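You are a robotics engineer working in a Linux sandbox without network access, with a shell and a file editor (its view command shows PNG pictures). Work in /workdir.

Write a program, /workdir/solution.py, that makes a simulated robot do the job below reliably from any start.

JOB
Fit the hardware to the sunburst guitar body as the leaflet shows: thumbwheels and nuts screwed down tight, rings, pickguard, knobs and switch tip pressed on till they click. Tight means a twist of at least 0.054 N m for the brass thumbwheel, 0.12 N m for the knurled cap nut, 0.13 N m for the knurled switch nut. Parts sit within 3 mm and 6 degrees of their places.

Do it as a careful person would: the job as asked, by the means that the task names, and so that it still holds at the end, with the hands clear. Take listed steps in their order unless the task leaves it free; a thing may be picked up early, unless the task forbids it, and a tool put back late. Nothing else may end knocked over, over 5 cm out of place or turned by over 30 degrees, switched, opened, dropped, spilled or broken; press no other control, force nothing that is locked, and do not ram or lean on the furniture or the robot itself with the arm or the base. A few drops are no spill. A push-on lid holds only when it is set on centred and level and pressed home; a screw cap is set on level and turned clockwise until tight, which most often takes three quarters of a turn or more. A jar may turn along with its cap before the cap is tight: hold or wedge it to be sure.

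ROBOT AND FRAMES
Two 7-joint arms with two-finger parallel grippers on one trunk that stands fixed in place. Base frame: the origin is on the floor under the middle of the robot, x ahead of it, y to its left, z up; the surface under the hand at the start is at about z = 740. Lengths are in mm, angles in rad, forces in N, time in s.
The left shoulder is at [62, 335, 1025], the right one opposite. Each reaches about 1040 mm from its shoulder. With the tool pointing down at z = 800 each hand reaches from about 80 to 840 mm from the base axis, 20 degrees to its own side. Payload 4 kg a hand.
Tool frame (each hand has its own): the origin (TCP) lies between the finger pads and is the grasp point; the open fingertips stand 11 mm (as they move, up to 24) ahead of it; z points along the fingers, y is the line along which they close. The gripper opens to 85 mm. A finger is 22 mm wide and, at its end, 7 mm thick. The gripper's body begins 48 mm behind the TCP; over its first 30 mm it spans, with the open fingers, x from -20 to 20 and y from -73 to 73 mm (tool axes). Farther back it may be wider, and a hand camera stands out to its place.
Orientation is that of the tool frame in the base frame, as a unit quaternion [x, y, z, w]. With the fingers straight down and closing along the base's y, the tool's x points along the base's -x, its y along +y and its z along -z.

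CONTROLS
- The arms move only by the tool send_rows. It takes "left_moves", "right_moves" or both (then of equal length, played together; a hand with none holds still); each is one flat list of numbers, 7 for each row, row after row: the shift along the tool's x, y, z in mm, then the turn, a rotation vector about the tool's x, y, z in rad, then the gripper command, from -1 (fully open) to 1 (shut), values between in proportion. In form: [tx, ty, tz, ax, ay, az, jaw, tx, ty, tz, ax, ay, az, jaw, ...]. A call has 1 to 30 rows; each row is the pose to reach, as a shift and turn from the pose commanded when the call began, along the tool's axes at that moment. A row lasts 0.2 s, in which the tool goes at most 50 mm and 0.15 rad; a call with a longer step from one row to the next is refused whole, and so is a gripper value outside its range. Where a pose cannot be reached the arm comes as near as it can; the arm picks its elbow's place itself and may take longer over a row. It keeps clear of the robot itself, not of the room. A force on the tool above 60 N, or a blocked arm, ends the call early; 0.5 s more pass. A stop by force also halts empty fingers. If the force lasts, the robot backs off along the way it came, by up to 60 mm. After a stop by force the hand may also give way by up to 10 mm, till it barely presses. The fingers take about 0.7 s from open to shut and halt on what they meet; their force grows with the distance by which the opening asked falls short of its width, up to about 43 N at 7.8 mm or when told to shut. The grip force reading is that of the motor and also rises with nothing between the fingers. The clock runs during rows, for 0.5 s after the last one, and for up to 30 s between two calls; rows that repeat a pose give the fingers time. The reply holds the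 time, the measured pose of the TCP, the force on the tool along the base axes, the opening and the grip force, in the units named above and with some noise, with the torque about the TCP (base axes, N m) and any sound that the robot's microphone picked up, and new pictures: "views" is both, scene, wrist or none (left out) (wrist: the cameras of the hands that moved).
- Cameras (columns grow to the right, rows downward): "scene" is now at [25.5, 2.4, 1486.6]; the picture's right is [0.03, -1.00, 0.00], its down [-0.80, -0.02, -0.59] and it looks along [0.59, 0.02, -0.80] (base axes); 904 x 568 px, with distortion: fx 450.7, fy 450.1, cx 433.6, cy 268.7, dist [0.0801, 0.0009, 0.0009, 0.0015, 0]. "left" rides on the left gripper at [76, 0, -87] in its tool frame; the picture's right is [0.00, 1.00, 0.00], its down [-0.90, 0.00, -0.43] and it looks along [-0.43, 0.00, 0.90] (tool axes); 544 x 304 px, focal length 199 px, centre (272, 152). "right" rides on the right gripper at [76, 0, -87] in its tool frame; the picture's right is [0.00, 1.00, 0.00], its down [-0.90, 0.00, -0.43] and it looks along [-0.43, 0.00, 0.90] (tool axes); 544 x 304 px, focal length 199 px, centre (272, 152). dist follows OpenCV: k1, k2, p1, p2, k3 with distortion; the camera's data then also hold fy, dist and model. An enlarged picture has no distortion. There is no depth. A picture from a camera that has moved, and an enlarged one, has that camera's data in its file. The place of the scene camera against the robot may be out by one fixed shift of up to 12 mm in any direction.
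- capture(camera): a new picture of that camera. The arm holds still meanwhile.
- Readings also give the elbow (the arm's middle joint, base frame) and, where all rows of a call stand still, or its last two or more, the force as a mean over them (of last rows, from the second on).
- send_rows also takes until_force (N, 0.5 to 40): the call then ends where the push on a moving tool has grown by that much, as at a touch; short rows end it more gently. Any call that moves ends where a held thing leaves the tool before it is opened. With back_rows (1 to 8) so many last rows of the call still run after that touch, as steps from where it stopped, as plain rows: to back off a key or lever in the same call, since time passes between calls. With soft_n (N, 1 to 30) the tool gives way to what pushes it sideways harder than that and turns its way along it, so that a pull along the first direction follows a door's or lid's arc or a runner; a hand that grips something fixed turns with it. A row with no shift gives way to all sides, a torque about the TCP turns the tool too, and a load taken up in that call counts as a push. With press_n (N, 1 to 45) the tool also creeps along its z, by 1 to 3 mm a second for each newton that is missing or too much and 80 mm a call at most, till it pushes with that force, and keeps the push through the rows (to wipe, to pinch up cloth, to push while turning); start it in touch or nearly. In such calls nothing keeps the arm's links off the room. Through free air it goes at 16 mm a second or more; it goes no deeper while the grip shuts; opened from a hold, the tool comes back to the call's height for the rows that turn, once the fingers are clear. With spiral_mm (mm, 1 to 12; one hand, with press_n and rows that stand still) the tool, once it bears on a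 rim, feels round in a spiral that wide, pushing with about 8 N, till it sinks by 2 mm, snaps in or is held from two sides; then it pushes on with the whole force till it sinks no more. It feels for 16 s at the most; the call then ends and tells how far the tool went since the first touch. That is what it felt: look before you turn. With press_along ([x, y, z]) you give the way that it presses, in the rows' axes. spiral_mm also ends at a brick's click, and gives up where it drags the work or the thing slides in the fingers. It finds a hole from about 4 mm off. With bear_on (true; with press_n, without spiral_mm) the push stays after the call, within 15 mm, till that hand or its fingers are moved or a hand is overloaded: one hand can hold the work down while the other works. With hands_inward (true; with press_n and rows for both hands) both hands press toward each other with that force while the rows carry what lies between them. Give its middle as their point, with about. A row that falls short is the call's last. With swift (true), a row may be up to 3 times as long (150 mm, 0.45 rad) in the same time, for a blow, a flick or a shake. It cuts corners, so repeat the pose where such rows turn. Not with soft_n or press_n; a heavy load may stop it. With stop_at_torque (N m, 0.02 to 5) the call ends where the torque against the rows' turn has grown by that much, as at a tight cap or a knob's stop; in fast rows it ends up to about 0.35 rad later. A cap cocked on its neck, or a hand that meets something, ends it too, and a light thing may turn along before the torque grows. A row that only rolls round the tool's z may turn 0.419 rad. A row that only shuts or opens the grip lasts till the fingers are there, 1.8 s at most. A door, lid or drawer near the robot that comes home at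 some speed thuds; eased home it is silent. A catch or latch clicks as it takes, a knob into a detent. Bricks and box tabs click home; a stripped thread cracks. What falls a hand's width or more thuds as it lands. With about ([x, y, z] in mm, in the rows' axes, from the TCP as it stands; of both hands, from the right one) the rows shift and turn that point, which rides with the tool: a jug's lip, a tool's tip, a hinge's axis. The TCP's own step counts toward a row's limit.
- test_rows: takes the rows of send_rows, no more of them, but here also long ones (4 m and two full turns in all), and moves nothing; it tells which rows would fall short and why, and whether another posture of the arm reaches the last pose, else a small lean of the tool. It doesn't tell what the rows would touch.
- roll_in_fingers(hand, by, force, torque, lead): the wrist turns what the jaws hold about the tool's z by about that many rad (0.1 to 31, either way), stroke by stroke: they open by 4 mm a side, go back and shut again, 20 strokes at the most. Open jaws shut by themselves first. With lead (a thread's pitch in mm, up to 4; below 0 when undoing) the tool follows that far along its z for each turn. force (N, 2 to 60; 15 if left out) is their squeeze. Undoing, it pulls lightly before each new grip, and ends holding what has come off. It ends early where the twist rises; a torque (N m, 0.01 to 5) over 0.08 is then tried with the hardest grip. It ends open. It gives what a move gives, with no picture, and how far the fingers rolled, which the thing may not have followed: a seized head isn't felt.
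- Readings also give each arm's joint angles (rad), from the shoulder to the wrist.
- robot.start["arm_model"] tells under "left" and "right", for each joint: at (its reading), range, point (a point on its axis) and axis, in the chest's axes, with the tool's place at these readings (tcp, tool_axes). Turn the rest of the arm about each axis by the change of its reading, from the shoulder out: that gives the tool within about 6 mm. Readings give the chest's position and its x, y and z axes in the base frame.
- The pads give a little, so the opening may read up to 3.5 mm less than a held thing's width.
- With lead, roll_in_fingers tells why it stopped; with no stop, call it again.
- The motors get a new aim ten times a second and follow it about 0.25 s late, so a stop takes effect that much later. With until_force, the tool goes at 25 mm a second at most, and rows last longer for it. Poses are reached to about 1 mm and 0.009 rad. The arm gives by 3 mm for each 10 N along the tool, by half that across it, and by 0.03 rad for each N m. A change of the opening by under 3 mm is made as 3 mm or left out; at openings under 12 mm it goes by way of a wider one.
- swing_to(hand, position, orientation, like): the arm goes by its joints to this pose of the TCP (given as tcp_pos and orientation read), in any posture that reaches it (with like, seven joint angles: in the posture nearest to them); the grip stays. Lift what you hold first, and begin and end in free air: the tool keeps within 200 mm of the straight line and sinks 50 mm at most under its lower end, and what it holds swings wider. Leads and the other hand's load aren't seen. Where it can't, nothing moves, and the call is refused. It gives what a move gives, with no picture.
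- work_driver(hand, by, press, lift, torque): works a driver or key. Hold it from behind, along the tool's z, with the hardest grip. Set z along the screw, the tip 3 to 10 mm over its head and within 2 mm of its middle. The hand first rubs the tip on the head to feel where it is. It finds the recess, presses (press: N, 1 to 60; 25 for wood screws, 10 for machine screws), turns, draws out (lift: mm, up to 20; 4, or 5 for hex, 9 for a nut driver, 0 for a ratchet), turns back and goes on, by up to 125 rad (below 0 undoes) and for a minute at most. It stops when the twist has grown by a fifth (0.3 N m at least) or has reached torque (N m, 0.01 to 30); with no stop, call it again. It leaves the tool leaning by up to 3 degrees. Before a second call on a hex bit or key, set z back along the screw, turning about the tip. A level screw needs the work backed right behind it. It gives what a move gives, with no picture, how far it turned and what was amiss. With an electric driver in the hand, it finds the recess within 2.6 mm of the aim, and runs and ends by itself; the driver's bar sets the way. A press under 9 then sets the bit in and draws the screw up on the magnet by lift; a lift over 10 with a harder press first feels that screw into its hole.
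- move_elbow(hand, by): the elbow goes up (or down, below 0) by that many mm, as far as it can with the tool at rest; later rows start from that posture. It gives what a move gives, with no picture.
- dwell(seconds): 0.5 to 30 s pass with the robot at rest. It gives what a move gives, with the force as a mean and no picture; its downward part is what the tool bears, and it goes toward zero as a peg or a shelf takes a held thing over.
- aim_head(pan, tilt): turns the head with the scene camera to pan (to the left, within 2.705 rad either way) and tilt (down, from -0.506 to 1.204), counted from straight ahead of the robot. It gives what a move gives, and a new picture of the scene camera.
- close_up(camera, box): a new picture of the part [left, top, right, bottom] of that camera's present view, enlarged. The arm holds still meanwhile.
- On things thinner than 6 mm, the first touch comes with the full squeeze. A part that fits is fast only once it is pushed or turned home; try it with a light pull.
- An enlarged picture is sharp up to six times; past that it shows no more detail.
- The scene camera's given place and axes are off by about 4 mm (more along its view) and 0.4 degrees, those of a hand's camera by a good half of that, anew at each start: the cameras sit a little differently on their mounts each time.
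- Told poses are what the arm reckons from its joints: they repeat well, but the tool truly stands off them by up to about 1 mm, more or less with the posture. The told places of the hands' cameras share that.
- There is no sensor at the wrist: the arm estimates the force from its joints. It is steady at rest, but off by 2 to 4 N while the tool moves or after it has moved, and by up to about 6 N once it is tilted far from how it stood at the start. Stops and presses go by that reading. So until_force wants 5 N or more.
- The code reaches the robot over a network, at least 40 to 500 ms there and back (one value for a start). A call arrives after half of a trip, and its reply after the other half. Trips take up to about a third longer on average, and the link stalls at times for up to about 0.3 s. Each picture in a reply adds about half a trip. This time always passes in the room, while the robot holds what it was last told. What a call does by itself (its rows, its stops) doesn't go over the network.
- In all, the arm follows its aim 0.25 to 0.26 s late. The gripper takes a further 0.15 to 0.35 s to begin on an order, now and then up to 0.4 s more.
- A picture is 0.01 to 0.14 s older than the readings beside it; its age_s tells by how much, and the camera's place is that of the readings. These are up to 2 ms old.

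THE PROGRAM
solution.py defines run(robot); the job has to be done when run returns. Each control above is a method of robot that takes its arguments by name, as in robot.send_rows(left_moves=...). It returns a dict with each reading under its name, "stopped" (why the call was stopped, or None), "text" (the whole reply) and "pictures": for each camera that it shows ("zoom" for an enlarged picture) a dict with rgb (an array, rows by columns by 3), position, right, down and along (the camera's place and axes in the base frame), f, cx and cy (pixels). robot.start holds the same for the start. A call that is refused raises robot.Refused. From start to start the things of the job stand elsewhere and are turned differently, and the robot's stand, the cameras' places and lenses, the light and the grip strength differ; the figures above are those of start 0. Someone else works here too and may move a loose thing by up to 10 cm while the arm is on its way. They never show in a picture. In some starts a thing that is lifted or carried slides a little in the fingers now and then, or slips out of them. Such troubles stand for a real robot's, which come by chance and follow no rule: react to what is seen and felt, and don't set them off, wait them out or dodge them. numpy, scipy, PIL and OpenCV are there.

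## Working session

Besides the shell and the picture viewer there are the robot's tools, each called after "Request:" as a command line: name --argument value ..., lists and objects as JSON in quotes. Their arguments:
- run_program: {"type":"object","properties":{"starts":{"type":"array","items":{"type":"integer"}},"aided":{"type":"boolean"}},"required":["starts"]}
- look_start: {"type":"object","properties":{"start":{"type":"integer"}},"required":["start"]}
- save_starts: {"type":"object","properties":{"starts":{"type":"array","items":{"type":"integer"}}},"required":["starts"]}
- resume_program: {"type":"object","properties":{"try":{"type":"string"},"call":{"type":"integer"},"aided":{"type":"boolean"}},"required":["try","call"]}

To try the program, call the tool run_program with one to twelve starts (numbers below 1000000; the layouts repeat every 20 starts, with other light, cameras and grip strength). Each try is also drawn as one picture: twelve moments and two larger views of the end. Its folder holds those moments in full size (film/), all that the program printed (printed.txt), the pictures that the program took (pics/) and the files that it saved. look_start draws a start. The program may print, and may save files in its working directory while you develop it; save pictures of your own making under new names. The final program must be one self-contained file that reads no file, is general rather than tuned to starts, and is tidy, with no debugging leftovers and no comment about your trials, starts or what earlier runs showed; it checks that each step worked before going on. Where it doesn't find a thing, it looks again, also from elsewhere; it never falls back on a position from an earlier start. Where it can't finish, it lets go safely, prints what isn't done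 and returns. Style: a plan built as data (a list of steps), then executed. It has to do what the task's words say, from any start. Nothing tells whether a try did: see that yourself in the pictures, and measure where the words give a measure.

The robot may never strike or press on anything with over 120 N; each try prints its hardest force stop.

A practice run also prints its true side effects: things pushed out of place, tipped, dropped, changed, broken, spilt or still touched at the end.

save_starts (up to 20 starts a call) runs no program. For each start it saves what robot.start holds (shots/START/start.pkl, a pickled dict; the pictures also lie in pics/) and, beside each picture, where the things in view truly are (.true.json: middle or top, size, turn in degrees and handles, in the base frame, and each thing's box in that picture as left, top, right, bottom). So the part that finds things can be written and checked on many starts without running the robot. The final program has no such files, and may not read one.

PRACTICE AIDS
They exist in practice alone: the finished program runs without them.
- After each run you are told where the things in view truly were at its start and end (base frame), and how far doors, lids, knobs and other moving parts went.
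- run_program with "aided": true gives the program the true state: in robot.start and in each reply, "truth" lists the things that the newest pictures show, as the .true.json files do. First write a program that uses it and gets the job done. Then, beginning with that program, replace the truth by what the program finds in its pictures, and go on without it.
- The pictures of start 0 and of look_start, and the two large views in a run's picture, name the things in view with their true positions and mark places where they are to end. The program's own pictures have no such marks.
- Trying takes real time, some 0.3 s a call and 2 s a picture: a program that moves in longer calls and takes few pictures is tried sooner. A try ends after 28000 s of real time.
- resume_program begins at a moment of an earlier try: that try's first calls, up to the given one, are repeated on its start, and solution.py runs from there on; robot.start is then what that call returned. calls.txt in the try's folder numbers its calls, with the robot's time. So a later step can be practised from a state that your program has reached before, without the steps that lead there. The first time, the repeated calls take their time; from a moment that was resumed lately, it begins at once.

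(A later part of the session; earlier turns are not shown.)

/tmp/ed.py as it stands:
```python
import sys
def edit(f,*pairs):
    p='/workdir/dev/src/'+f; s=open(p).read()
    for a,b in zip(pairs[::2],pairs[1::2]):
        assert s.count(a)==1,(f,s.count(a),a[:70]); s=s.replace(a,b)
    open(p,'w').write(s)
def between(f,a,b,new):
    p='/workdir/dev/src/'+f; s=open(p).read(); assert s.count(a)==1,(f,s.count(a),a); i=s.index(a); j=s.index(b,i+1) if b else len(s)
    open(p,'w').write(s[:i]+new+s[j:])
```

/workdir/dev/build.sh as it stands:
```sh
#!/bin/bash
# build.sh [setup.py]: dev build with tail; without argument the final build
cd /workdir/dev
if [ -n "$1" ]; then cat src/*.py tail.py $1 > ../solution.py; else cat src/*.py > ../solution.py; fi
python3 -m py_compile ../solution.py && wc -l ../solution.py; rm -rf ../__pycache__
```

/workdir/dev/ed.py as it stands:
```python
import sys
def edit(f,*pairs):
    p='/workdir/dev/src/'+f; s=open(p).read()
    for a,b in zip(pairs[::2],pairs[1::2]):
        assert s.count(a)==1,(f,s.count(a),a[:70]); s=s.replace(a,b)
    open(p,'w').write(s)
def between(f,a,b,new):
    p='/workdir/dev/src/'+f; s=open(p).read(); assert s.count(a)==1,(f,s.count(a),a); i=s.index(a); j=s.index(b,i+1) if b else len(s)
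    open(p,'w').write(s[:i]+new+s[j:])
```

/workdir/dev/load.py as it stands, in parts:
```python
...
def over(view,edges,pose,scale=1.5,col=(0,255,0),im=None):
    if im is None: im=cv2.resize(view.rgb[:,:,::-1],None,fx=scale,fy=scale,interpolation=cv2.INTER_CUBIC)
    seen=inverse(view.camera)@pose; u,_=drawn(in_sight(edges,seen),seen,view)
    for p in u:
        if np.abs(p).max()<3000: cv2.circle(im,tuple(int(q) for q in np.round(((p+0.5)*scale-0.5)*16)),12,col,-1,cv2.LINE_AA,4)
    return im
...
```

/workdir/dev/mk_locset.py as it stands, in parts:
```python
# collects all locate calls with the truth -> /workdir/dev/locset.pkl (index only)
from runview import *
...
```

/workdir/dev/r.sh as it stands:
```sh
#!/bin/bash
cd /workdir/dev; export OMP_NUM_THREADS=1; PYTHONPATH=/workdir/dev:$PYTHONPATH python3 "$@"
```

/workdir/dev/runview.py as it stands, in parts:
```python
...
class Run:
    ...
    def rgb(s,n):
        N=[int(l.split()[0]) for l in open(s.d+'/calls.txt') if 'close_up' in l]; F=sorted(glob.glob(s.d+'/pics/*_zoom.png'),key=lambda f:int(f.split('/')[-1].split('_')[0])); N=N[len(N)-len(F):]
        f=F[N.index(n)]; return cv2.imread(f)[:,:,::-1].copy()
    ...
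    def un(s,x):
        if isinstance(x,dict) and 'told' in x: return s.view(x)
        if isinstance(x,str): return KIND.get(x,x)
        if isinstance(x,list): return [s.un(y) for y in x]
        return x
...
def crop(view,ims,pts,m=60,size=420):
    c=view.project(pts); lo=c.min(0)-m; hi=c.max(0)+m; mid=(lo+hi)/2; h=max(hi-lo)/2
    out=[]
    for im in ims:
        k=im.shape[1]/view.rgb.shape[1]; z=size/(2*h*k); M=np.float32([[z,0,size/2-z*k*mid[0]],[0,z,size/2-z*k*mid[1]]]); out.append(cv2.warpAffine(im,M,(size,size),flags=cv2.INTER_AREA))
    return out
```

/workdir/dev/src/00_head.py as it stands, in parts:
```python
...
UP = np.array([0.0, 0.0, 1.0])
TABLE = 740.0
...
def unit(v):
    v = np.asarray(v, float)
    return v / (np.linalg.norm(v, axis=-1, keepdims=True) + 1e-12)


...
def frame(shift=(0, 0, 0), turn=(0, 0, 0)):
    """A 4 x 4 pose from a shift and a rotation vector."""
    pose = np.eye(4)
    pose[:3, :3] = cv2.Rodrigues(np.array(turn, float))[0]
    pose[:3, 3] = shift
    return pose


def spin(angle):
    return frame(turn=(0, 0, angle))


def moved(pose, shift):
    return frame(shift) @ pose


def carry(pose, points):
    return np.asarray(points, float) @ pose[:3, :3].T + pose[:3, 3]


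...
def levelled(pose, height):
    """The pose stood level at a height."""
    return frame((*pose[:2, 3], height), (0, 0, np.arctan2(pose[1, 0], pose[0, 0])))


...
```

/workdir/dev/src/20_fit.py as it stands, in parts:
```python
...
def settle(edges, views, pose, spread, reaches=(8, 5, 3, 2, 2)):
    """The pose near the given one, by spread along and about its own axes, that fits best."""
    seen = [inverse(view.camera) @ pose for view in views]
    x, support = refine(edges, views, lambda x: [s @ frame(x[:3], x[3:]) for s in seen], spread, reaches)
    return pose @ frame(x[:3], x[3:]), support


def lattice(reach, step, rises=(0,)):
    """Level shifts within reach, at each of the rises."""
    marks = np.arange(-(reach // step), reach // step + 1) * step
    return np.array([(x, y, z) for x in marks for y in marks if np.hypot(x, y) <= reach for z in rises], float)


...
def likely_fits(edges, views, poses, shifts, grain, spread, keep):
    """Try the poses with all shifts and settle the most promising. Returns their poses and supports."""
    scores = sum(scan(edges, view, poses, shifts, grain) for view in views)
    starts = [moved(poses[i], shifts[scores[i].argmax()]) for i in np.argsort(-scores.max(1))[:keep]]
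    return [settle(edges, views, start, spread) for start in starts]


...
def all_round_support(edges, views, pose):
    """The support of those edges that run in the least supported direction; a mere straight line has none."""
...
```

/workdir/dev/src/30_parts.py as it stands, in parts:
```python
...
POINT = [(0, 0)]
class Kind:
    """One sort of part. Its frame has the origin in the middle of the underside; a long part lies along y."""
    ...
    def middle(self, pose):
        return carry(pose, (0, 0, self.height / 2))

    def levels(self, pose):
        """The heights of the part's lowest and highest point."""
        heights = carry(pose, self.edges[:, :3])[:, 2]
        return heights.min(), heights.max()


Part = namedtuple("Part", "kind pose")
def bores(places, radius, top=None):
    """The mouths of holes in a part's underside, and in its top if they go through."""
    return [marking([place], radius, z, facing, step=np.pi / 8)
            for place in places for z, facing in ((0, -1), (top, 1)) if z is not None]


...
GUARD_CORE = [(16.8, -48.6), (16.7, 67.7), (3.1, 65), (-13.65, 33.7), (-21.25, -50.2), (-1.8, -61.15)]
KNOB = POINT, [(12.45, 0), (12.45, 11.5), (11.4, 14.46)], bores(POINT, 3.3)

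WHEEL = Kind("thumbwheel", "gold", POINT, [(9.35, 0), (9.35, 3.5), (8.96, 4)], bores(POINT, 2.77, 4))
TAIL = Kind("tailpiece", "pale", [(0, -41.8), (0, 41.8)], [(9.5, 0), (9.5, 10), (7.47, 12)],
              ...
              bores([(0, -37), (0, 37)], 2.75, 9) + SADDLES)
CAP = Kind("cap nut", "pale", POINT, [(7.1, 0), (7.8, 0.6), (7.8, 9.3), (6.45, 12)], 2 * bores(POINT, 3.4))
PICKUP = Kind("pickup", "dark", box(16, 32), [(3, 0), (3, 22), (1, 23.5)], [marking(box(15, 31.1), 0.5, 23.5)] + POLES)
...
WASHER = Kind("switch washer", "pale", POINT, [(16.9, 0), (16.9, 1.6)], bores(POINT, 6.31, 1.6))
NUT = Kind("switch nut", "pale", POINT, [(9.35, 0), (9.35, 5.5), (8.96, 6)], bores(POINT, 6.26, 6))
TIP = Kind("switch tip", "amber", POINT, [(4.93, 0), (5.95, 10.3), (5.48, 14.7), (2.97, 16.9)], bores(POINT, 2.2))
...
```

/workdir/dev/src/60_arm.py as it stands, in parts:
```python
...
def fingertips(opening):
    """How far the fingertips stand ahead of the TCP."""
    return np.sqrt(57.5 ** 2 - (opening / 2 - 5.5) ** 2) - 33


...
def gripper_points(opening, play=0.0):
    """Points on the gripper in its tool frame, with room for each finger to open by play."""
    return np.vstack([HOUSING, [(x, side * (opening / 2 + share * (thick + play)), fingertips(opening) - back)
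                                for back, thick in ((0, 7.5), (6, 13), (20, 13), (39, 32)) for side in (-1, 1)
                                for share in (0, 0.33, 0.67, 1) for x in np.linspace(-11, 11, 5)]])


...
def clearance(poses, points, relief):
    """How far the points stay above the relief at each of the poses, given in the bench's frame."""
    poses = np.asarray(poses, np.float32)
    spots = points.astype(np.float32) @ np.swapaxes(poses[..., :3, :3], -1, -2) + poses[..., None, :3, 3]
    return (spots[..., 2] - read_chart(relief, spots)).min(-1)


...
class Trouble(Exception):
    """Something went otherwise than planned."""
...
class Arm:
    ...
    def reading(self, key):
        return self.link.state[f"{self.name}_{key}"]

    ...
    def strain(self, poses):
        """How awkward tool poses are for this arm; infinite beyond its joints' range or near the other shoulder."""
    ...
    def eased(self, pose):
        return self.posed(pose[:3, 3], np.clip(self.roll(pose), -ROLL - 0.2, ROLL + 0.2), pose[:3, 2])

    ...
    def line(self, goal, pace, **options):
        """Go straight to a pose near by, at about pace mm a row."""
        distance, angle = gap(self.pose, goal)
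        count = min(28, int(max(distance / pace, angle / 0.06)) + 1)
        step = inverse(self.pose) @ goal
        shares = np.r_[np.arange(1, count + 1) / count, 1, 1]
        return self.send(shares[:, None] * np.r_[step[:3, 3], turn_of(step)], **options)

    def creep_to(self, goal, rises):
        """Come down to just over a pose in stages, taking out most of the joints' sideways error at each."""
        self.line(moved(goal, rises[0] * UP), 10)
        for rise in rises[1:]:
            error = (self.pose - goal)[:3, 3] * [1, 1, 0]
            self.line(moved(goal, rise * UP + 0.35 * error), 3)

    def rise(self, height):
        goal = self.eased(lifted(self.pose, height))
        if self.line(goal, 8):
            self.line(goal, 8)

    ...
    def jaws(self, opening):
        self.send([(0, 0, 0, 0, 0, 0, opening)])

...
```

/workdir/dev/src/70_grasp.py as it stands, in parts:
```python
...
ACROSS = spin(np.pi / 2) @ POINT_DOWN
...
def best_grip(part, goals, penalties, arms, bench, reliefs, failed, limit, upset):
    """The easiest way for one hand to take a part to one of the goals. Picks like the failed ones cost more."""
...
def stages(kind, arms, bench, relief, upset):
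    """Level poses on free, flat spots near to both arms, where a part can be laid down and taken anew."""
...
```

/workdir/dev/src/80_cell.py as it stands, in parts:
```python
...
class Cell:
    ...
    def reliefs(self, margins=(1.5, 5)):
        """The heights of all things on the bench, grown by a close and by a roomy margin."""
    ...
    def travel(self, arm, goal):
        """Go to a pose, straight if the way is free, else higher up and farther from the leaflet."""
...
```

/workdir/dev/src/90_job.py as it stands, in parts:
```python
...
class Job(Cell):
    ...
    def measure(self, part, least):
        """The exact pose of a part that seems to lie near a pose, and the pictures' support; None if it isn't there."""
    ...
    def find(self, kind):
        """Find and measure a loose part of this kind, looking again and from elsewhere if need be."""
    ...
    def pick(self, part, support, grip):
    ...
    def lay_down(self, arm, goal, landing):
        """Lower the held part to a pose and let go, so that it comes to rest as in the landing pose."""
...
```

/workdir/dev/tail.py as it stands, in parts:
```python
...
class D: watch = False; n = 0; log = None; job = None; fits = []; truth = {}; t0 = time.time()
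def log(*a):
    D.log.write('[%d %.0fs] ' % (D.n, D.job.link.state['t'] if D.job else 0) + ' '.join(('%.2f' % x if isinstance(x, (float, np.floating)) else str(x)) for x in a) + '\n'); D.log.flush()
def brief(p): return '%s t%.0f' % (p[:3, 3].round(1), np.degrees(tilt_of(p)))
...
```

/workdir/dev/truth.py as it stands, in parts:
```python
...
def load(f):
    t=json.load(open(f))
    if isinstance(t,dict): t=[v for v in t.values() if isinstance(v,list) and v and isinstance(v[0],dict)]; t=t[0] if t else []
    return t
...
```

```bash
cd /workdir/dev; cat > /tmp/v2.py <<'E'
from runview import *
import time
S=pickle.load(open('locset.pkl','rb'))
L=[o for o in S if o['kind']=='cap nut' and o['truth'] and (o['truth']['tilt']>20 or o['sup']<0.46)]
rows=[]
for o in L:
    R=Run(o['run']); a=R.un(R.fits[o['i']][2]); kind,views,place,heading,floors=a[:5]
    out=[]
    for tilt in (0,90,180):
        ways=[frame(turn=np.radians(tilt)*spin(2*np.pi*i/24)[:3,0]) for i in range(24 if tilt==90 else 1)]
        poses=[moved(way, np.r_[(place - kind.middle(way))[:2], TABLE - kind.levels(way)[0]]) for way in ways]
        shifts=lattice(20,0.9,np.subtract(floors,TABLE)[:3])
        t=time.time()
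        fits=likely_fits(kind.edges,views,poses,shifts,0.7,[1,1,0.3,0.004,0.004,1e-6] if tilt!=90 else [.6,.6,.6,0.06,0.06,1e-6],24)
        sc=[(round(all_round_support(kind.edges,views,p),2),round(s,2),i,round(np.linalg.norm(kind.middle(p)-o['truth']['centre']),1)) for i,(p,s) in enumerate(fits)]
        out.append((tilt,[tuple(map(float,q)) for q in sorted(sc)[::-1][:3]]))
        if tilt==o['truth']['tilt'] and tilt:
            p=fits[sorted(sc)[-1][2]][0]; ims=[]
            for v in views: ims+=crop(v,[over(v,kind.edges,p)],carry(p,kind.shell),40,300)
            while len(ims)<4: ims.append(0*ims[0])
            rows.append(np.hstack(ims))
    print(o['run'],o['n'],len(views),o['truth']['tilt'],o['truth']['yaw'],np.array(floors)[:3]); [print('    ',x) for x in out]
cv2.imwrite('/tmp/a.png',np.vstack(rows))
E
./r.sh /tmp/v2.py
```

```text
022_start14 214 2 0 -148.0 [740. 743. 748.]
     (0, [(0.42, 0.51, 0.0, 0.5)])
     (90, [(0.3, 0.35, 11.0, 1.7), (0.29, 0.32, 4.0, 4.8), (0.26, 0.31, 7.0, 1.8)])
     (180, [(0.23, 0.26, 0.0, 1.4)])
022_start14 296 2 0 -167.0 [740. 748.]
     (0, [(0.43, 0.53, 0.0, 0.4)])
     (90, [(0.26, 0.3, 12.0, 1.8), (0.24, 0.3, 7.0, 1.9), (0.23, 0.28, 14.0, 1.8)])
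     (180, [(0.2, 0.22, 0.0, 0.8)])
022_start9 242 2 35 -28.0 [740. 748.]
     (0, [(0.25, 0.34, 0.0, 3.7)])
     (90, [(0.32, 0.38, 7.0, 1.0), (0.32, 0.36, 1.0, 2.1), (0.29, 0.34, 14.0, 4.5)])
     (180, [(0.27, 0.32, 0.0, 3.3)])
023_start11 245 2 180 -66.0 [785. 789. 793.]
     (0, [(0.35, 0.43, 0.0, 3.8)])
     (90, [(0.24, 0.3, 3.0, 6.8), (0.23, 0.26, 2.0, 6.4), (0.22, 0.28, 13.0, 2.4)])
     (180, [(0.38, 0.42, 0.0, 0.8)])
023_start17 360 2 0 -72.0 [748.]
     (0, [(0.42, 0.52, 0.0, 0.7)])
     (90, [(0.32, 0.37, 7.0, 2.0), (0.31, 0.33, 19.0, 1.6), (0.28, 0.33, 4.0, 1.7)])
     (180, [(0.2, 0.23, 0.0, 0.1)])
023_start17 364 4 0 -72.0 [748.]
     (0, [(0.42, 0.5, 0.0, 0.6)])
     (90, [(0.27, 0.34, 14.0, 1.8), (0.26, 0.31, 11.0, 1.0), (0.26, 0.31, 2.0, 1.8)])
     (180, [(0.17, 0.22, 0.0, 0.4)])
023_start17 393 2 90 -75.0 [785. 789. 793.]
     (0, [(0.28, 0.38, 0.0, 2.4)])
     (90, [(0.44, 0.56, 2.0, 0.8), (0.4, 0.5, 3.0, 2.1), (0.36, 0.43, 5.0, 0.3)])
     (180, [(0.32, 0.43, 0.0, 2.3)])
023_start17 397 4 90 -75.0 [785. 789. 793.]
     (0, [(0.35, 0.41, 0.0, 2.2)])
     (90, [(0.38, 0.51, 1.0, 0.5), (0.31, 0.39, 8.0, 0.3), (0.31, 0.39, 5.0, 1.2)])
     (180, [(0.3, 0.4, 0.0, 2.3)])
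023_start7 206 2 0 4.0 [740.]
     (0, [(0.19, 0.27, 0.0, 4.5)])
     (90, [(0.24, 0.29, 8.0, 6.7), (0.22, 0.29, 17.0, 7.9), (0.22, 0.27, 11.0, 6.1)])
     (180, [(0.18, 0.24, 0.0, 3.9)])Traceback (most recent call last):
  File "/tmp/v2.py", line 7, in <module>
    R=Run(o['run']); a=R.un(R.fits[o['i']][2]); kind,views,place,heading,floors=a[:5]
                       ~~~~^^^^^^^^^^^^^^^^^^^
  File "/workdir/dev/runview.py", line 15, in un
    if isinstance(x,list): return [s.un(y) for y in x]
                                   ~~~~^^^
  File "/workdir/dev/runview.py", line 15, in un
    if isinstance(x,list): return [s.un(y) for y in x]
                                   ~~~~^^^
  File "/workdir/dev/runview.py", line 13, in un
    if isinstance(x,dict) and 'told' in x: return s.view(x)
                                                  ~~~~~~^^^
  File "/workdir/dev/runview.py", line 11, in view
    V=View.__new__(View); V.__dict__.update(v); V.rgb=s.rgb(v['n']); V.smooth=cv2.GaussianBlur(20*np.sqrt(V.rgb.astype(np.float32)+8),(0,0),0.8); return V
                                                      ~~~~~^^^^^^^^
  File "/workdir/dev/runview.py", line 9, in rgb
    f=F[N.index(n)]; return cv2.imread(f)[:,:,::-1].copy()
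        ~~~~~~~^^^
ValueError: 208 is not in list
```

View /tmp/a.png

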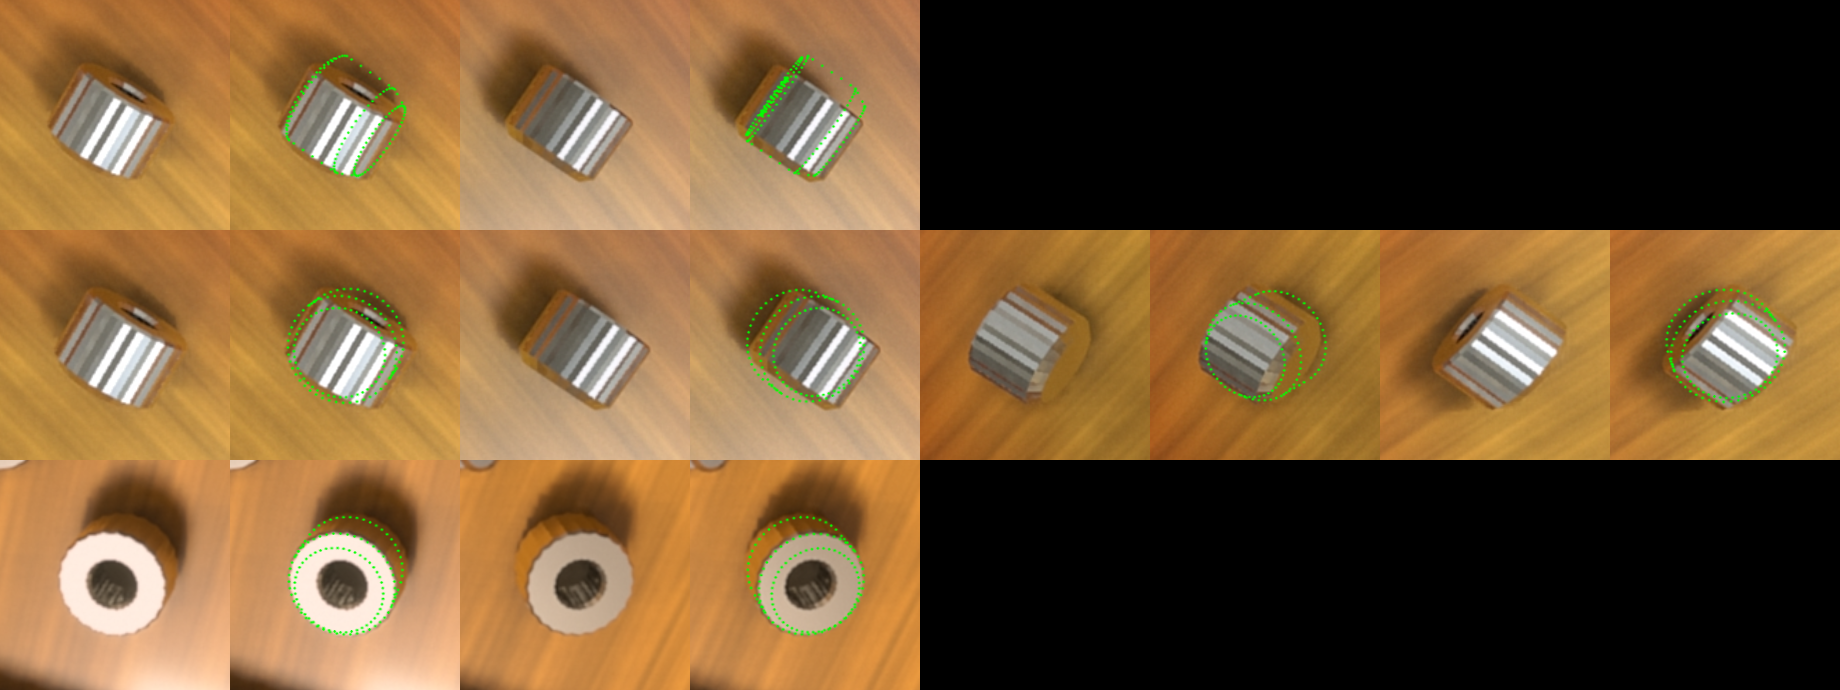

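```bash
cd /workdir/dev; cat > /tmp/v2.py <<'E'
from runview import *
import time
S=pickle.load(open('locset.pkl','rb'))
L=[o for o in S if o['kind']=='cap nut' and (o['run'],o['n']) in (('023_start11',245),('023_start17',397))]
rows=[]
for o in L:
    R=Run(o['run']); a=R.un(R.fits[o['i']][2]); kind,views,place,heading,floors=a[:5]
    tilt=o['truth']['tilt']
    ways=[frame(turn=np.radians(tilt)*spin(2*np.pi*i/24)[:3,0]) for i in range(24 if tilt==90 else 1)]
    poses=[moved(way, np.r_[(place - kind.middle(way))[:2], TABLE - kind.levels(way)[0]]) for way in ways]
    shifts=lattice(20,0.9,np.subtract(floors,TABLE)[:1])
    fits=likely_fits(kind.edges,views,poses,shifts,0.7,[1,1,0.3,0.004,0.004,1e-6] if tilt!=90 else [.6,.6,.6,0.06,0.06,1e-6],24)
    p=max(fits,key=lambda f:f[1])[0]
    for v in views: rows+=crop(v,[over(v,kind.edges,p,scale=4)],carry(p,kind.shell),20,520)
    print(views[0].rgb.shape, views[0].f/np.linalg.norm(p[:3,3]-views[0].camera[:3,3]))
cv2.imwrite('/tmp/a.png',np.vstack([np.hstack(rows[:3]),np.hstack(rows[3:6])]))
E
./r.sh /tmp/v2.py
```

```text
(304, 544, 3) 4.588640718057927
(304, 544, 3) 4.619402350519365
```

View /tmp/a.png

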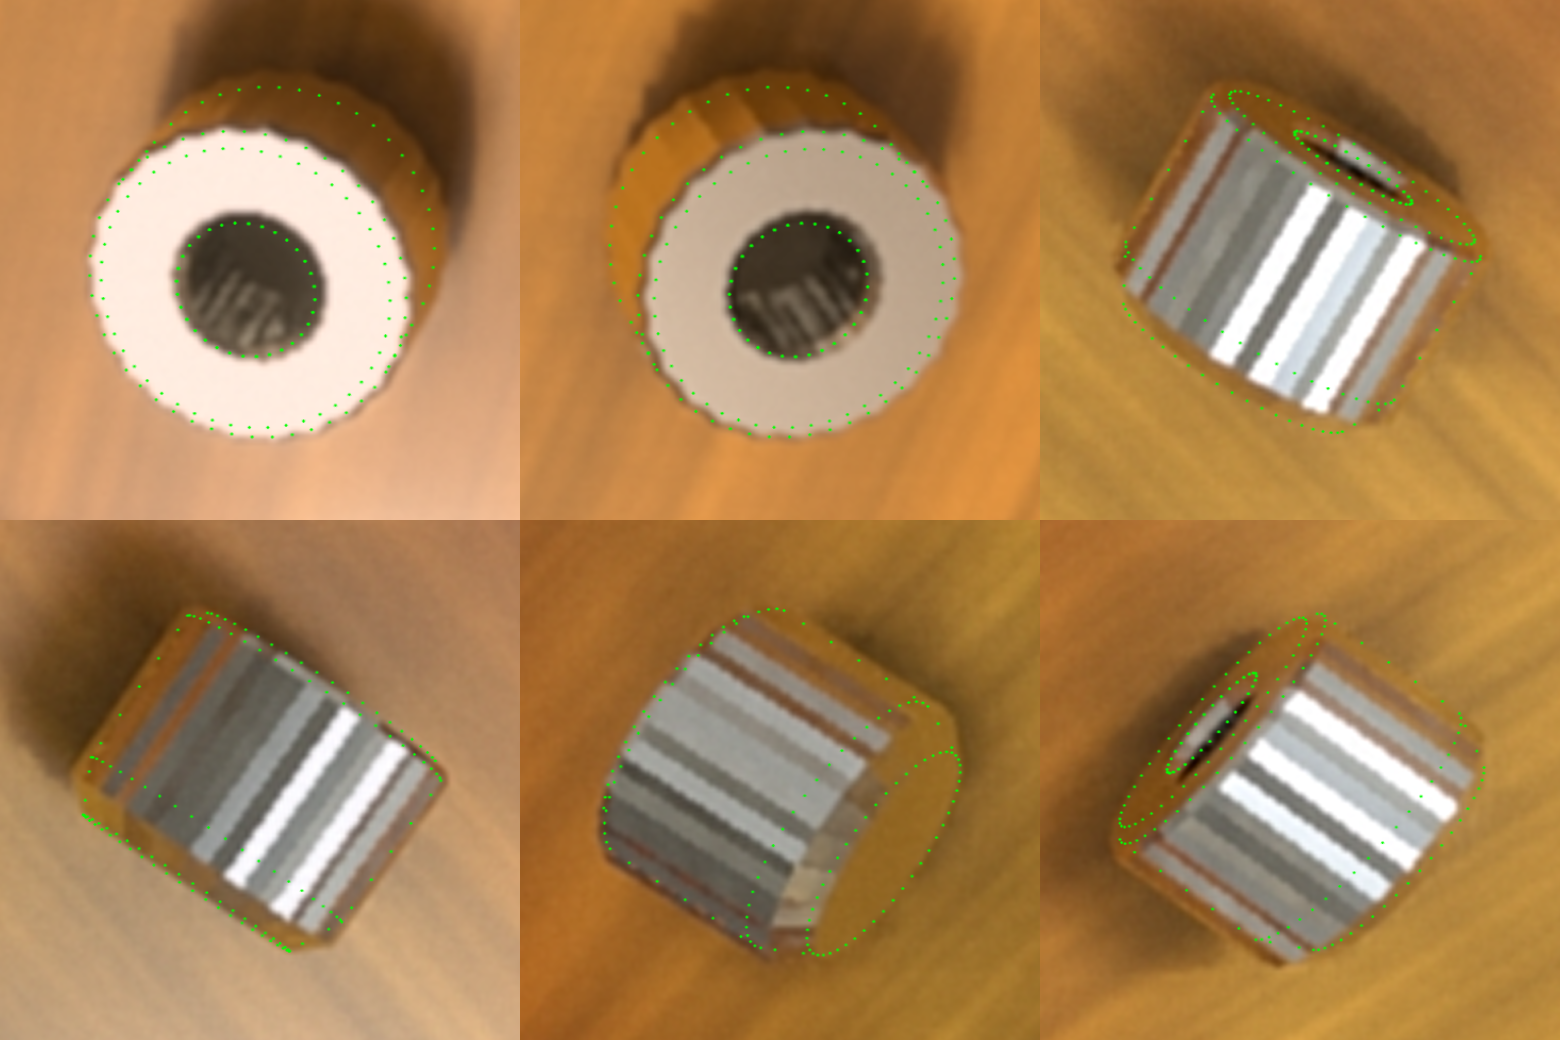

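```bash
cd /workdir/dev; cat > /tmp/v3.py <<'E'
from runview import *
S=pickle.load(open('locset.pkl','rb'))
cases=[]
for o in S:
    if o['kind']!='cap nut' or not o['truth']: continue
    if not (o['ok'] or (o['run'],o['n']) in (('023_start11',245),('023_start17',397))): continue
    try: R=Run(o['run']); a=R.un(R.fits[o['i']][2])
    except ValueError: continue
    kind,views,place,heading,floors=a[:5]; tilt=o['truth']['tilt']; p=np.array(R.fits[o['i']][4][0])
    if tilt>60:
        ways=[frame(turn=np.radians(tilt)*spin(2*np.pi*i/24)[:3,0]) for i in range(24 if tilt==90 else 1)]
        poses=[moved(way, np.r_[(place - kind.middle(way))[:2], TABLE - kind.levels(way)[0]]) for way in ways]
        p=max(likely_fits(kind.edges,views,poses,lattice(20,0.9,np.subtract(floors,TABLE)[:1]),0.7,[.6,.6,.6,0.06,0.06,1e-6],24),key=lambda f:f[1])[0]
    cases.append((tilt,views,p))
print(len(cases))
def mk(x): return Kind('c','pale',POINT,[(x[0],0),(x[0],x[1]),(x[2],x[3])],2*bores(POINT,x[4]))
def ev(K):
    s=[]
    for tilt,views,p in cases:
        q,_=settle(K.edges,views,p,[1,1,.3,.004,.004,1e-6] if tilt in(0,180) else [.6,.6,.6,.06,.06,1e-6],(4,3,2)); s.append(all_round_support(K.edges,views,q))
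    s=np.array(s); T=np.array([c[0] for c in cases]); return s[T==0].mean(),s[T==0].min(),s[T>0]
print('old',ev(CAP))
x=np.array([7.9,10.4,6.45,12,3.7]); sc=lambda r:2*r[0]+r[2].mean()
best=ev(mk(x)); print(x,best)
for it in range(2):
  for i,d in enumerate([.1,.3,.15,.2,.1]):
    for sg in (1,-1):
        while True:
            y=x.copy(); y[i]+=sg*d/(1+it); r=ev(mk(y))
            if sc(r)>sc(best): x,best=y,r
            else: break
  print(x,best,flush=True)
E
time ./r.sh /tmp/v3.py
```

```text
20
old (np.float64(0.49554856833486044), np.float64(0.07502754471011147), array([0.59, 0.41, 0.37]))
[ 7.9  10.4   6.45 12.    3.7 ] (np.float64(0.5216129422415614), np.float64(0.115641312322558), array([0.62, 0.68, 0.41]))
[ 8.1  10.4   6.45 12.    3.7 ] (np.float64(0.5829257870157037), np.float64(0.10825595854905862), array([0.69, 0.58, 0.46]))
[ 8.1  10.4   6.45 12.    3.7 ] (np.float64(0.5829257870157037), np.float64(0.10825595854905862), array([0.69, 0.58, 0.46]))
real	0m9.789s
user	0m9.306s
sys	0m0.534s
```

```bash
cd /workdir/dev; cat > /tmp/v4.py <<'E'
from runview import *
S=pickle.load(open('locset.pkl','rb'))
def tune(names,mk,x,steps):
    cases=[]
    for o in S:
        if o['kind'] not in names: continue
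        if not (o['ok'] or (o['kind']=='switch tip' and o['sup']>0.5)): continue
        try: R=Run(o['run']); a=R.un(R.fits[o['i']][2])
        except ValueError: continue
        cases.append((o['tilt'],a[1],np.array(R.fits[o['i']][4][0])))
    cases=sorted(cases,key=lambda c:-c[0])[:18]
    def ev(K):
        s=[]
        for tilt,views,p in cases:
            q,_=settle(K.edges,views,p,[1,1,.3,.004,.004,1e-6] if tilt<1 else [.6,.6,.6,.06,.06,1e-6],(4,3,2)); s.append(all_round_support(K.edges,views,q))
        return np.array(s)
    x=np.array(x,float); best=ev(mk(x)); print(names,np.round([c[0] for c in cases]),'\n',x,best.mean(),best)
    for it in range(2):
      for i,d in enumerate(steps):
        for sg in (1,-1):
            while True:
                y=x.copy(); y[i]+=sg*d/(1+it); r=ev(mk(y))
                if r.mean()>best.mean()+0.002: x,best=y,r
                else: break
    print(x,best.mean(),best,flush=True)
tune(['thumbwheel'],lambda x:Kind('c','',POINT,[(x[0],0),(x[0],x[1]),(x[2],4)],bores(POINT,x[3],4)),[9.35,3.5,8.96,2.77],[.1,.2,.1,.1])
tune(['switch nut'],lambda x:Kind('c','',POINT,[(x[0],0),(x[0],x[1]),(x[2],6)],bores(POINT,x[3],6)),[9.35,5.5,8.96,6.26],[.1,.2,.1,.1])
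tune(['gold knob','black knob'],lambda x:Kind('c','',POINT,[(x[0],0),(x[0],x[1]),(x[2],x[3])],bores(POINT,x[4])),[12.45,11.5,11.4,14.46,3.3],[.1,.4,.15,.2,.1])
E
time ./r.sh /tmp/v4.py
```

```text
['thumbwheel'] [3. 0. 0. 0. 0. 0. 0. 0. 0. 0. 0. 0. 0. 0. 0.] 
 [9.35 3.5  8.96 2.77] 0.6554346849517199 [0.57 0.63 0.54 0.62 0.69 0.68 0.68 0.68 0.71 0.73 0.66 0.67 0.69 0.75 0.53]
[9.15 3.9  9.06 2.82] 0.7436102589466512 [0.58 0.69 0.6  0.66 0.83 0.8  0.82 0.84 0.8  0.82 0.7  0.82 0.84 0.8  0.55]
['switch nut'] [2. 0. 0. 0. 0. 0.] 
 [9.35 5.5  8.96 6.26] 0.6223524229532379 [0.57 0.62 0.62 0.61 0.66 0.64]
[9.05 5.9  9.01 6.31] 0.7104305848339498 [0.58 0.72 0.79 0.67 0.78 0.72]
['gold knob', 'black knob'] [75. 75. 30. 23.  7.  1.  0.  0.  0.  0.  0.  0.  0.  0.  0.  0.  0.  0.] 
 [12.45 11.5  11.4  14.46  3.3 ] 0.6187309425019785 [0.63 0.61 0.57 0.67 0.68 0.62 0.66 0.62 0.67 0.65 0.71 0.6  0.59 0.61 0.61 0.5  0.61 0.52]
[12.45 11.5  11.55 14.46  3.3 ] 0.6297993720638586 [0.62 0.59 0.57 0.69 0.74 0.59 0.68 0.6  0.69 0.67 0.7  0.66 0.58 0.66 0.63 0.5  0.66 0.51]
real	0m19.454s
user	0m18.554s
sys	0m0.778s
```

```bash
cd /workdir/dev; sed -i '/^tune(/d' /tmp/v4.py; cat >> /tmp/v4.py <<'E'
tune(['thumbwheel'],lambda x:Kind('c','',POINT,[(x[0],0),(x[0],4)],bores(POINT,x[1],4)),[9.1,2.8],[.1,.1])
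tune(['switch nut'],lambda x:Kind('c','',POINT,[(x[0],0),(x[0],6)],bores(POINT,x[1],6)),[9.05,6.3],[.1,.1])
E
./r.sh /tmp/v4.py; grep -h "w 1[5-9]" /workdir/runs/022_start0/log.txt | head -8 | cut -c1-150
```

```text
['thumbwheel'] [3. 0. 0. 0. 0. 0. 0. 0. 0. 0. 0. 0. 0. 0. 0.] 
 [9.1 2.8] 0.7205918828011514 [0.54 0.69 0.56 0.64 0.78 0.75 0.79 0.81 0.78 0.8  0.71 0.77 0.82 0.82 0.53]
[9.1  2.75] 0.7243493241709552 [0.56 0.7  0.59 0.64 0.79 0.76 0.78 0.8  0.79 0.81 0.72 0.78 0.81 0.81 0.53]
['switch nut'] [2. 0. 0. 0. 0. 0.] 
 [9.05 6.3 ] 0.7030078644780291 [0.58 0.71 0.79 0.66 0.76 0.72]
[9.05 6.3 ] 0.7030078644780291 [0.58 0.71 0.79 0.66 0.76 0.72]
[26 59s]    plan direct right cost 0.02 w 19/4 tips [ 0.  -0.  -3.5] pitch 0 pick tilt 0 1s
[44 88s]     r until7 [515.5 102.  826.4] F [-0.3, -0.4, 1.6] w 18.70 el 1269 ['stop 8 : the force on the tool changed by as much as was ask']
[45 106s]     r press9 [512.7  99.6 812.1] F [7.4, -11.7, 9.0] w 18.70 el 1265 ['the right : [-2.6, -1.7, -1.5]']
[72 239s]     r stop_0.22 [513.4  98.9 812.5] F [0.0, 0.9, 0.2] w 17.60 el 1208 ['stop 4 : the torque grew by the amount asked; the commanded ']
[87 260s]    plan direct right cost 0.04 w 19/4 tips [ 0.  -0.  -3.5] pitch 0 pick tilt 0 0s
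[105 290s]     r until7 [587.1 100.5 813.5] F [-0.8, -0.7, 0.1] w 17.60 el 1204 
[133 427s]     r stop_0.22 [587.  100.6 812.5] F [-0.2, -0.7, -0.7] w 17.60 el 1173 ['stop 6 : the torque grew by the amount asked; the commanded ']
[148 448s]    plan direct right cost 0.19 w 19/4 tips [ 0.  -0.   1.8] pitch 0 pick tilt 0 1s
```

```bash
cd /workdir/dev; python3 - <<'E'
from ed import *
edit('30_parts.py','[(9.35, 0), (9.35, 3.5), (8.96, 4)], bores(POINT, 2.77, 4))','[(9.1, 0), (9.1, 4)], bores(POINT, 2.77, 4))',
'[(7.1, 0), (7.8, 0.6), (7.8, 9.3), (6.45, 12)], 2 * bores(POINT, 3.4))','[(8.05, 0), (8.05, 10.4), (6.45, 12)], 2 * bores(POINT, 3.7))',
'[(9.35, 0), (9.35, 5.5), (8.96, 6)], bores(POINT, 6.26, 6))','[(9.05, 0), (9.05, 6)], bores(POINT, 6.3, 6))',
'(11.4, 14.46)]','(11.5, 14.46)]')
E
cat > s_exp.py <<'E'
def DEV_SETUP(robot):
    def exp(self, step):
        def truth(arm):
            q = robot.capture(camera=arm.name); D.n += 1
            return [(t['centre'], t['tilt']) for t in q.get('truth') or [] if 'washer' in t['name'] and 'centre' in t][:1]
        L, R = self.arms
        part, sup = self.find(WASHER)
        spot = frame((90, -300, 8))
        spot = [s for s in stages(WASHER, self.arms, self.bench, self.reliefs()[0], False) if s[2, 3] == 8 and s[1, 3] < 0] or [spot]
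        spot = spot[0]
        g = best_grip(part, moved(spot, 4 * UP) @ np.array(WASHER.turns), 0.0, [R], self.bench, self.reliefs(), [], np.inf, False)
        self.pick(part, sup, g); self.lay_down(R, g.goal, spot); self.loose.pop(0)
        part = Part(WASHER, spot)
        for pitch, shift, force, hole in ((58, 1.5, 6, 0), (45, 1.3, 6, 0), (58, 1.5, 16, 0), (30, 1, 6, 0), (58, 0, 6, 1), (45, 0, 12, 1), (15, 0.5, 10, 0)):
            found = self.measure(part, 0.34)
            if not found: log('LOST', truth(R)); break
            part = Part(WASHER, levelled(found[0], found[0][2, 3])); log('FOUND', brief(found[0]))
            width = 10.6 if hole else 33.8; opening = width + (4 if hole else 7)
            ts = np.array([part.pose @ spin(a) @ frame((11.6 * hole, 0, 0)) @ frame((0, -sg * shift * 0, 0), (sg * np.radians(pitch), 0, 0)) @ ACROSS @ fl for a in np.arange(24) * np.pi / 12 for sg in (1,) for fl in (np.eye(4), spin(np.pi))])
            out = []
            for t in ts:
                c = carry(t, [(-11, 0, fingertips(width)), (11, 0, fingertips(width))]); low = c[c[:, 2].argmin()]
                t = moved(t, t[:3, 3] - low + shift * unit(t[:3, 2] * [1, 1, 0]))
                cost = R.strain(self.bench @ t)
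                if np.isfinite(cost) and clearance(moved(t, 3 * UP), gripper_points(opening), self.reliefs()[0]) > 1: out.append((float(cost), t))
            if not out: log('NO WAY', pitch); continue
            tool = self.bench @ min(out, key=lambda o: o[0])[1]
            try:
                R.jaws(opening); self.travel(R, R.eased(moved(tool, 45 * UP))); R.creep_to(tool, (20, 10, 5))
                R.line(moved(tool, -(4 + force / 2) * UP), 1.2, until_force=force)
                d = (R.pose - tool)[:3, 3]; f0 = R.reading('ft_force')
                R.jaws(0); w = R.reading('gripper_width'); at = R.pose
                R.line(moved(at, 14 * UP), 2.5); w2 = R.reading('gripper_width'); t1 = truth(R)
                R.line(moved(at, 30 * UP), 8); R.line(moved(at, 14 * UP), 8); w3 = R.reading('gripper_width')
                log('TRIAL', pitch, force, 'hole', hole, 'd', d, 'F', f0, 'w', w, w2, w3, t1)
                R.line(moved(at, 3 * UP), 2.5); R.jaws(opening); R.rise(60)
            except Trouble:
                R.jaws(opening); R.rise(60)
        raise Trouble('dev limit')
    Job.carry_out = exp
E
./build.sh s_exp.py
```

```text
1748 ../solution.py
```

Request:
run_program --starts '[0]' --aided true

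```text
start 0: the program ran to its end; ended at 238 s after 128 calls; force stops 0; side effects: none; picture: runs/024_start0/film.png
truly, at the start (base frame, mm): chrome pickup middle [799.0, 328.0, 752.0], turned 19.0 degrees; chrome pickup middle [433.0, 298.0, 760.0], turned -8.0 degrees; saddle bridge middle [666.0, -414.0, 754.0], turned 66.0 degrees; tailpiece bar middle [645.0, -316.0, 754.0], turned 47.0 degrees; switch washer middle [555.0, -276.0, 756.0], turned -90.0 degrees; pickup ring middle [497.0, 506.0, 748.0], turned -125.0 degrees; pickup ring middle [416.0, 410.0, 752.0], turned 101.0 degrees; black pickguard middle [676.0, 372.0, 757.0], turned -90.0 degrees; brass thumbwheel middle [495.0, -321.0, 757.0], turned -90.0 degrees; knurled cap nut middle [614.0, -249.0, 754.0], turned -97.0 degrees; brass thumbwheel middle [495.0, -266.0, 757.0], turned -90.0 degrees; knurled cap nut middle [525.0, -489.0, 746.0], turned -45.0 degrees; gold volume knob middle [409.0, -470.0, 748.0], turned 134.0 degrees; gold volume knob middle [388.0, -313.0, 753.0], turned -102.0 degrees; black tone knob middle [659.0, -470.0, 748.0], turned -1.0 degrees; knurled switch nut middle [555.0, -331.0, 758.0], turned -90.0 degrees
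truly, at the end (base frame, mm): chrome pickup middle [799.0, 328.0, 752.0], turned 19.0 degrees; chrome pickup middle [433.0, 298.0, 760.0], turned -8.0 degrees; saddle bridge middle [663.0, -423.0, 747.0], turned 84.0 degrees; tailpiece bar middle [645.0, -316.0, 754.0], turned 47.0 degrees; switch washer middle [416.0, -239.0, 749.0], turned -85.0 degrees; pickup ring middle [497.0, 506.0, 748.0], turned -125.0 degrees; pickup ring middle [416.0, 410.0, 752.0], turned 101.0 degrees; black pickguard middle [676.0, 372.0, 757.0], turned -90.0 degrees; brass thumbwheel middle [495.0, -320.0, 757.0], turned -90.0 degrees; knurled cap nut middle [614.0, -249.0, 754.0], turned -97.0 degrees; brass thumbwheel middle [495.0, -265.0, 757.0], turned -90.0 degrees; knurled cap nut middle [525.0, -489.0, 746.0], turned -45.0 degrees; gold volume knob middle [409.0, -470.0, 748.0], turned 134.0 degrees; gold volume knob middle [388.0, -314.0, 753.0], turned -104.0 degrees; black tone knob middle [659.0, -470.0, 748.0], turned -1.0 degrees; knurled switch nut middle [555.0, -330.0, 758.0], turned -90.0 degrees
Stopped: dev limit. Not fitted: thumbwheel, thumbwheel, tailpiece, bridge, cap nut, cap nut, pickup, pickup, pickup ring, pickup ring, pickguard, black knob, gold knob, gold knob, switch washer, switch nut, switch tip.
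```

```bash
grep -E "TRIAL|FOUND|LOST|NO WAY|TROUBLE|Trace|Error|stop" /workdir/runs/024_start0/log.txt | cut -c1-200
```

```text
[35 82s]     r until6 [ 411.9 -247.9  771.5] F [-1.2, 0.1, 1.0] w 32.80 el 1368 ['stop 14 : the force on the tool changed by as much as was as']
[42 90s] FOUND [-140.3 -248.5    8. ] t0
[42 90s] NO WAY 58
[46 96s] FOUND [-140.5 -248.7    8.1] t0
[52 111s]     r until6 [ 416.5 -254.7  771.7] F [-1.6, -0.4, 0.9] w 40.60 el 1271 ['stop 9 : the force on the tool changed by as much as was ask']
[57 118s] TRIAL 45 6 hole 0 d [ 0.25  0.01 -0.73] F [-1.6, -0.4, 0.9] w 31.60 31.60 31.60 [([413.0, -248.0, 762.0], 0)]
[65 130s] FOUND [-140.4 -247.7    8. ] t0
[65 130s] NO WAY 58
[69 136s] FOUND [-140.1 -247.8    8.2] t0
[75 150s]     r until6 [ 414.5 -247.6  772.9] F [-1.4, 0.3, 1.6] w 41.70 el 1302 ['stop 8 : the force on the tool changed by as much as was ask']
[80 156s] TRIAL 30 6 hole 0 d [ 0.64  0.33 -1.01] F [-1.4, 0.3, 1.6] w 31.60 31.60 31.60 [([413.0, -247.0, 762.0], 0)]
[88 167s] FOUND [-139.9 -246.6    8.1] t0
[88 167s] NO WAY 58
[92 174s] FOUND [-139.8 -246.8    8.3] t0
[98 188s]     r until12 [ 427.5 -241.4  773.4] F [-1.6, -1.3, 0.2] w 14.40 el 1236 ['stop 10 : the force on the tool changed by as much as was as']
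[103 195s] TRIAL 45 12 hole 1 d [ 0.25 -0.33  0.01] F [-1.6, -1.3, 0.2] w 9.40 9.40 9.40 [([414.0, -246.0, 762.0], 0)]
[111 206s] FOUND [-138.6 -245.8    8. ] t0
[117 220s]     r until10 [ 410.  -243.3  772.2] F [-0.5, 0.0, 2.6] w 41.00 el 1343 ['stop 11 : the force on the tool changed by as much as was as']
[119 223s]     r  [ 410.  -244.2  779.2] F [-0.8, -1.6, 0.8] w 0.00 el 1347 ['stop 4 : the held thing left the tool; the commanded pose is']
[122 226s] TRIAL 15 10 hole 0 d [ 0.55  0.76 -1.21] F [-0.5, 0.0, 2.6] w 0.00 0.00 0.00 [([416.0, -239.0, 749.0], 0)]
[125 232s] !! TROUBLE dev limit
```

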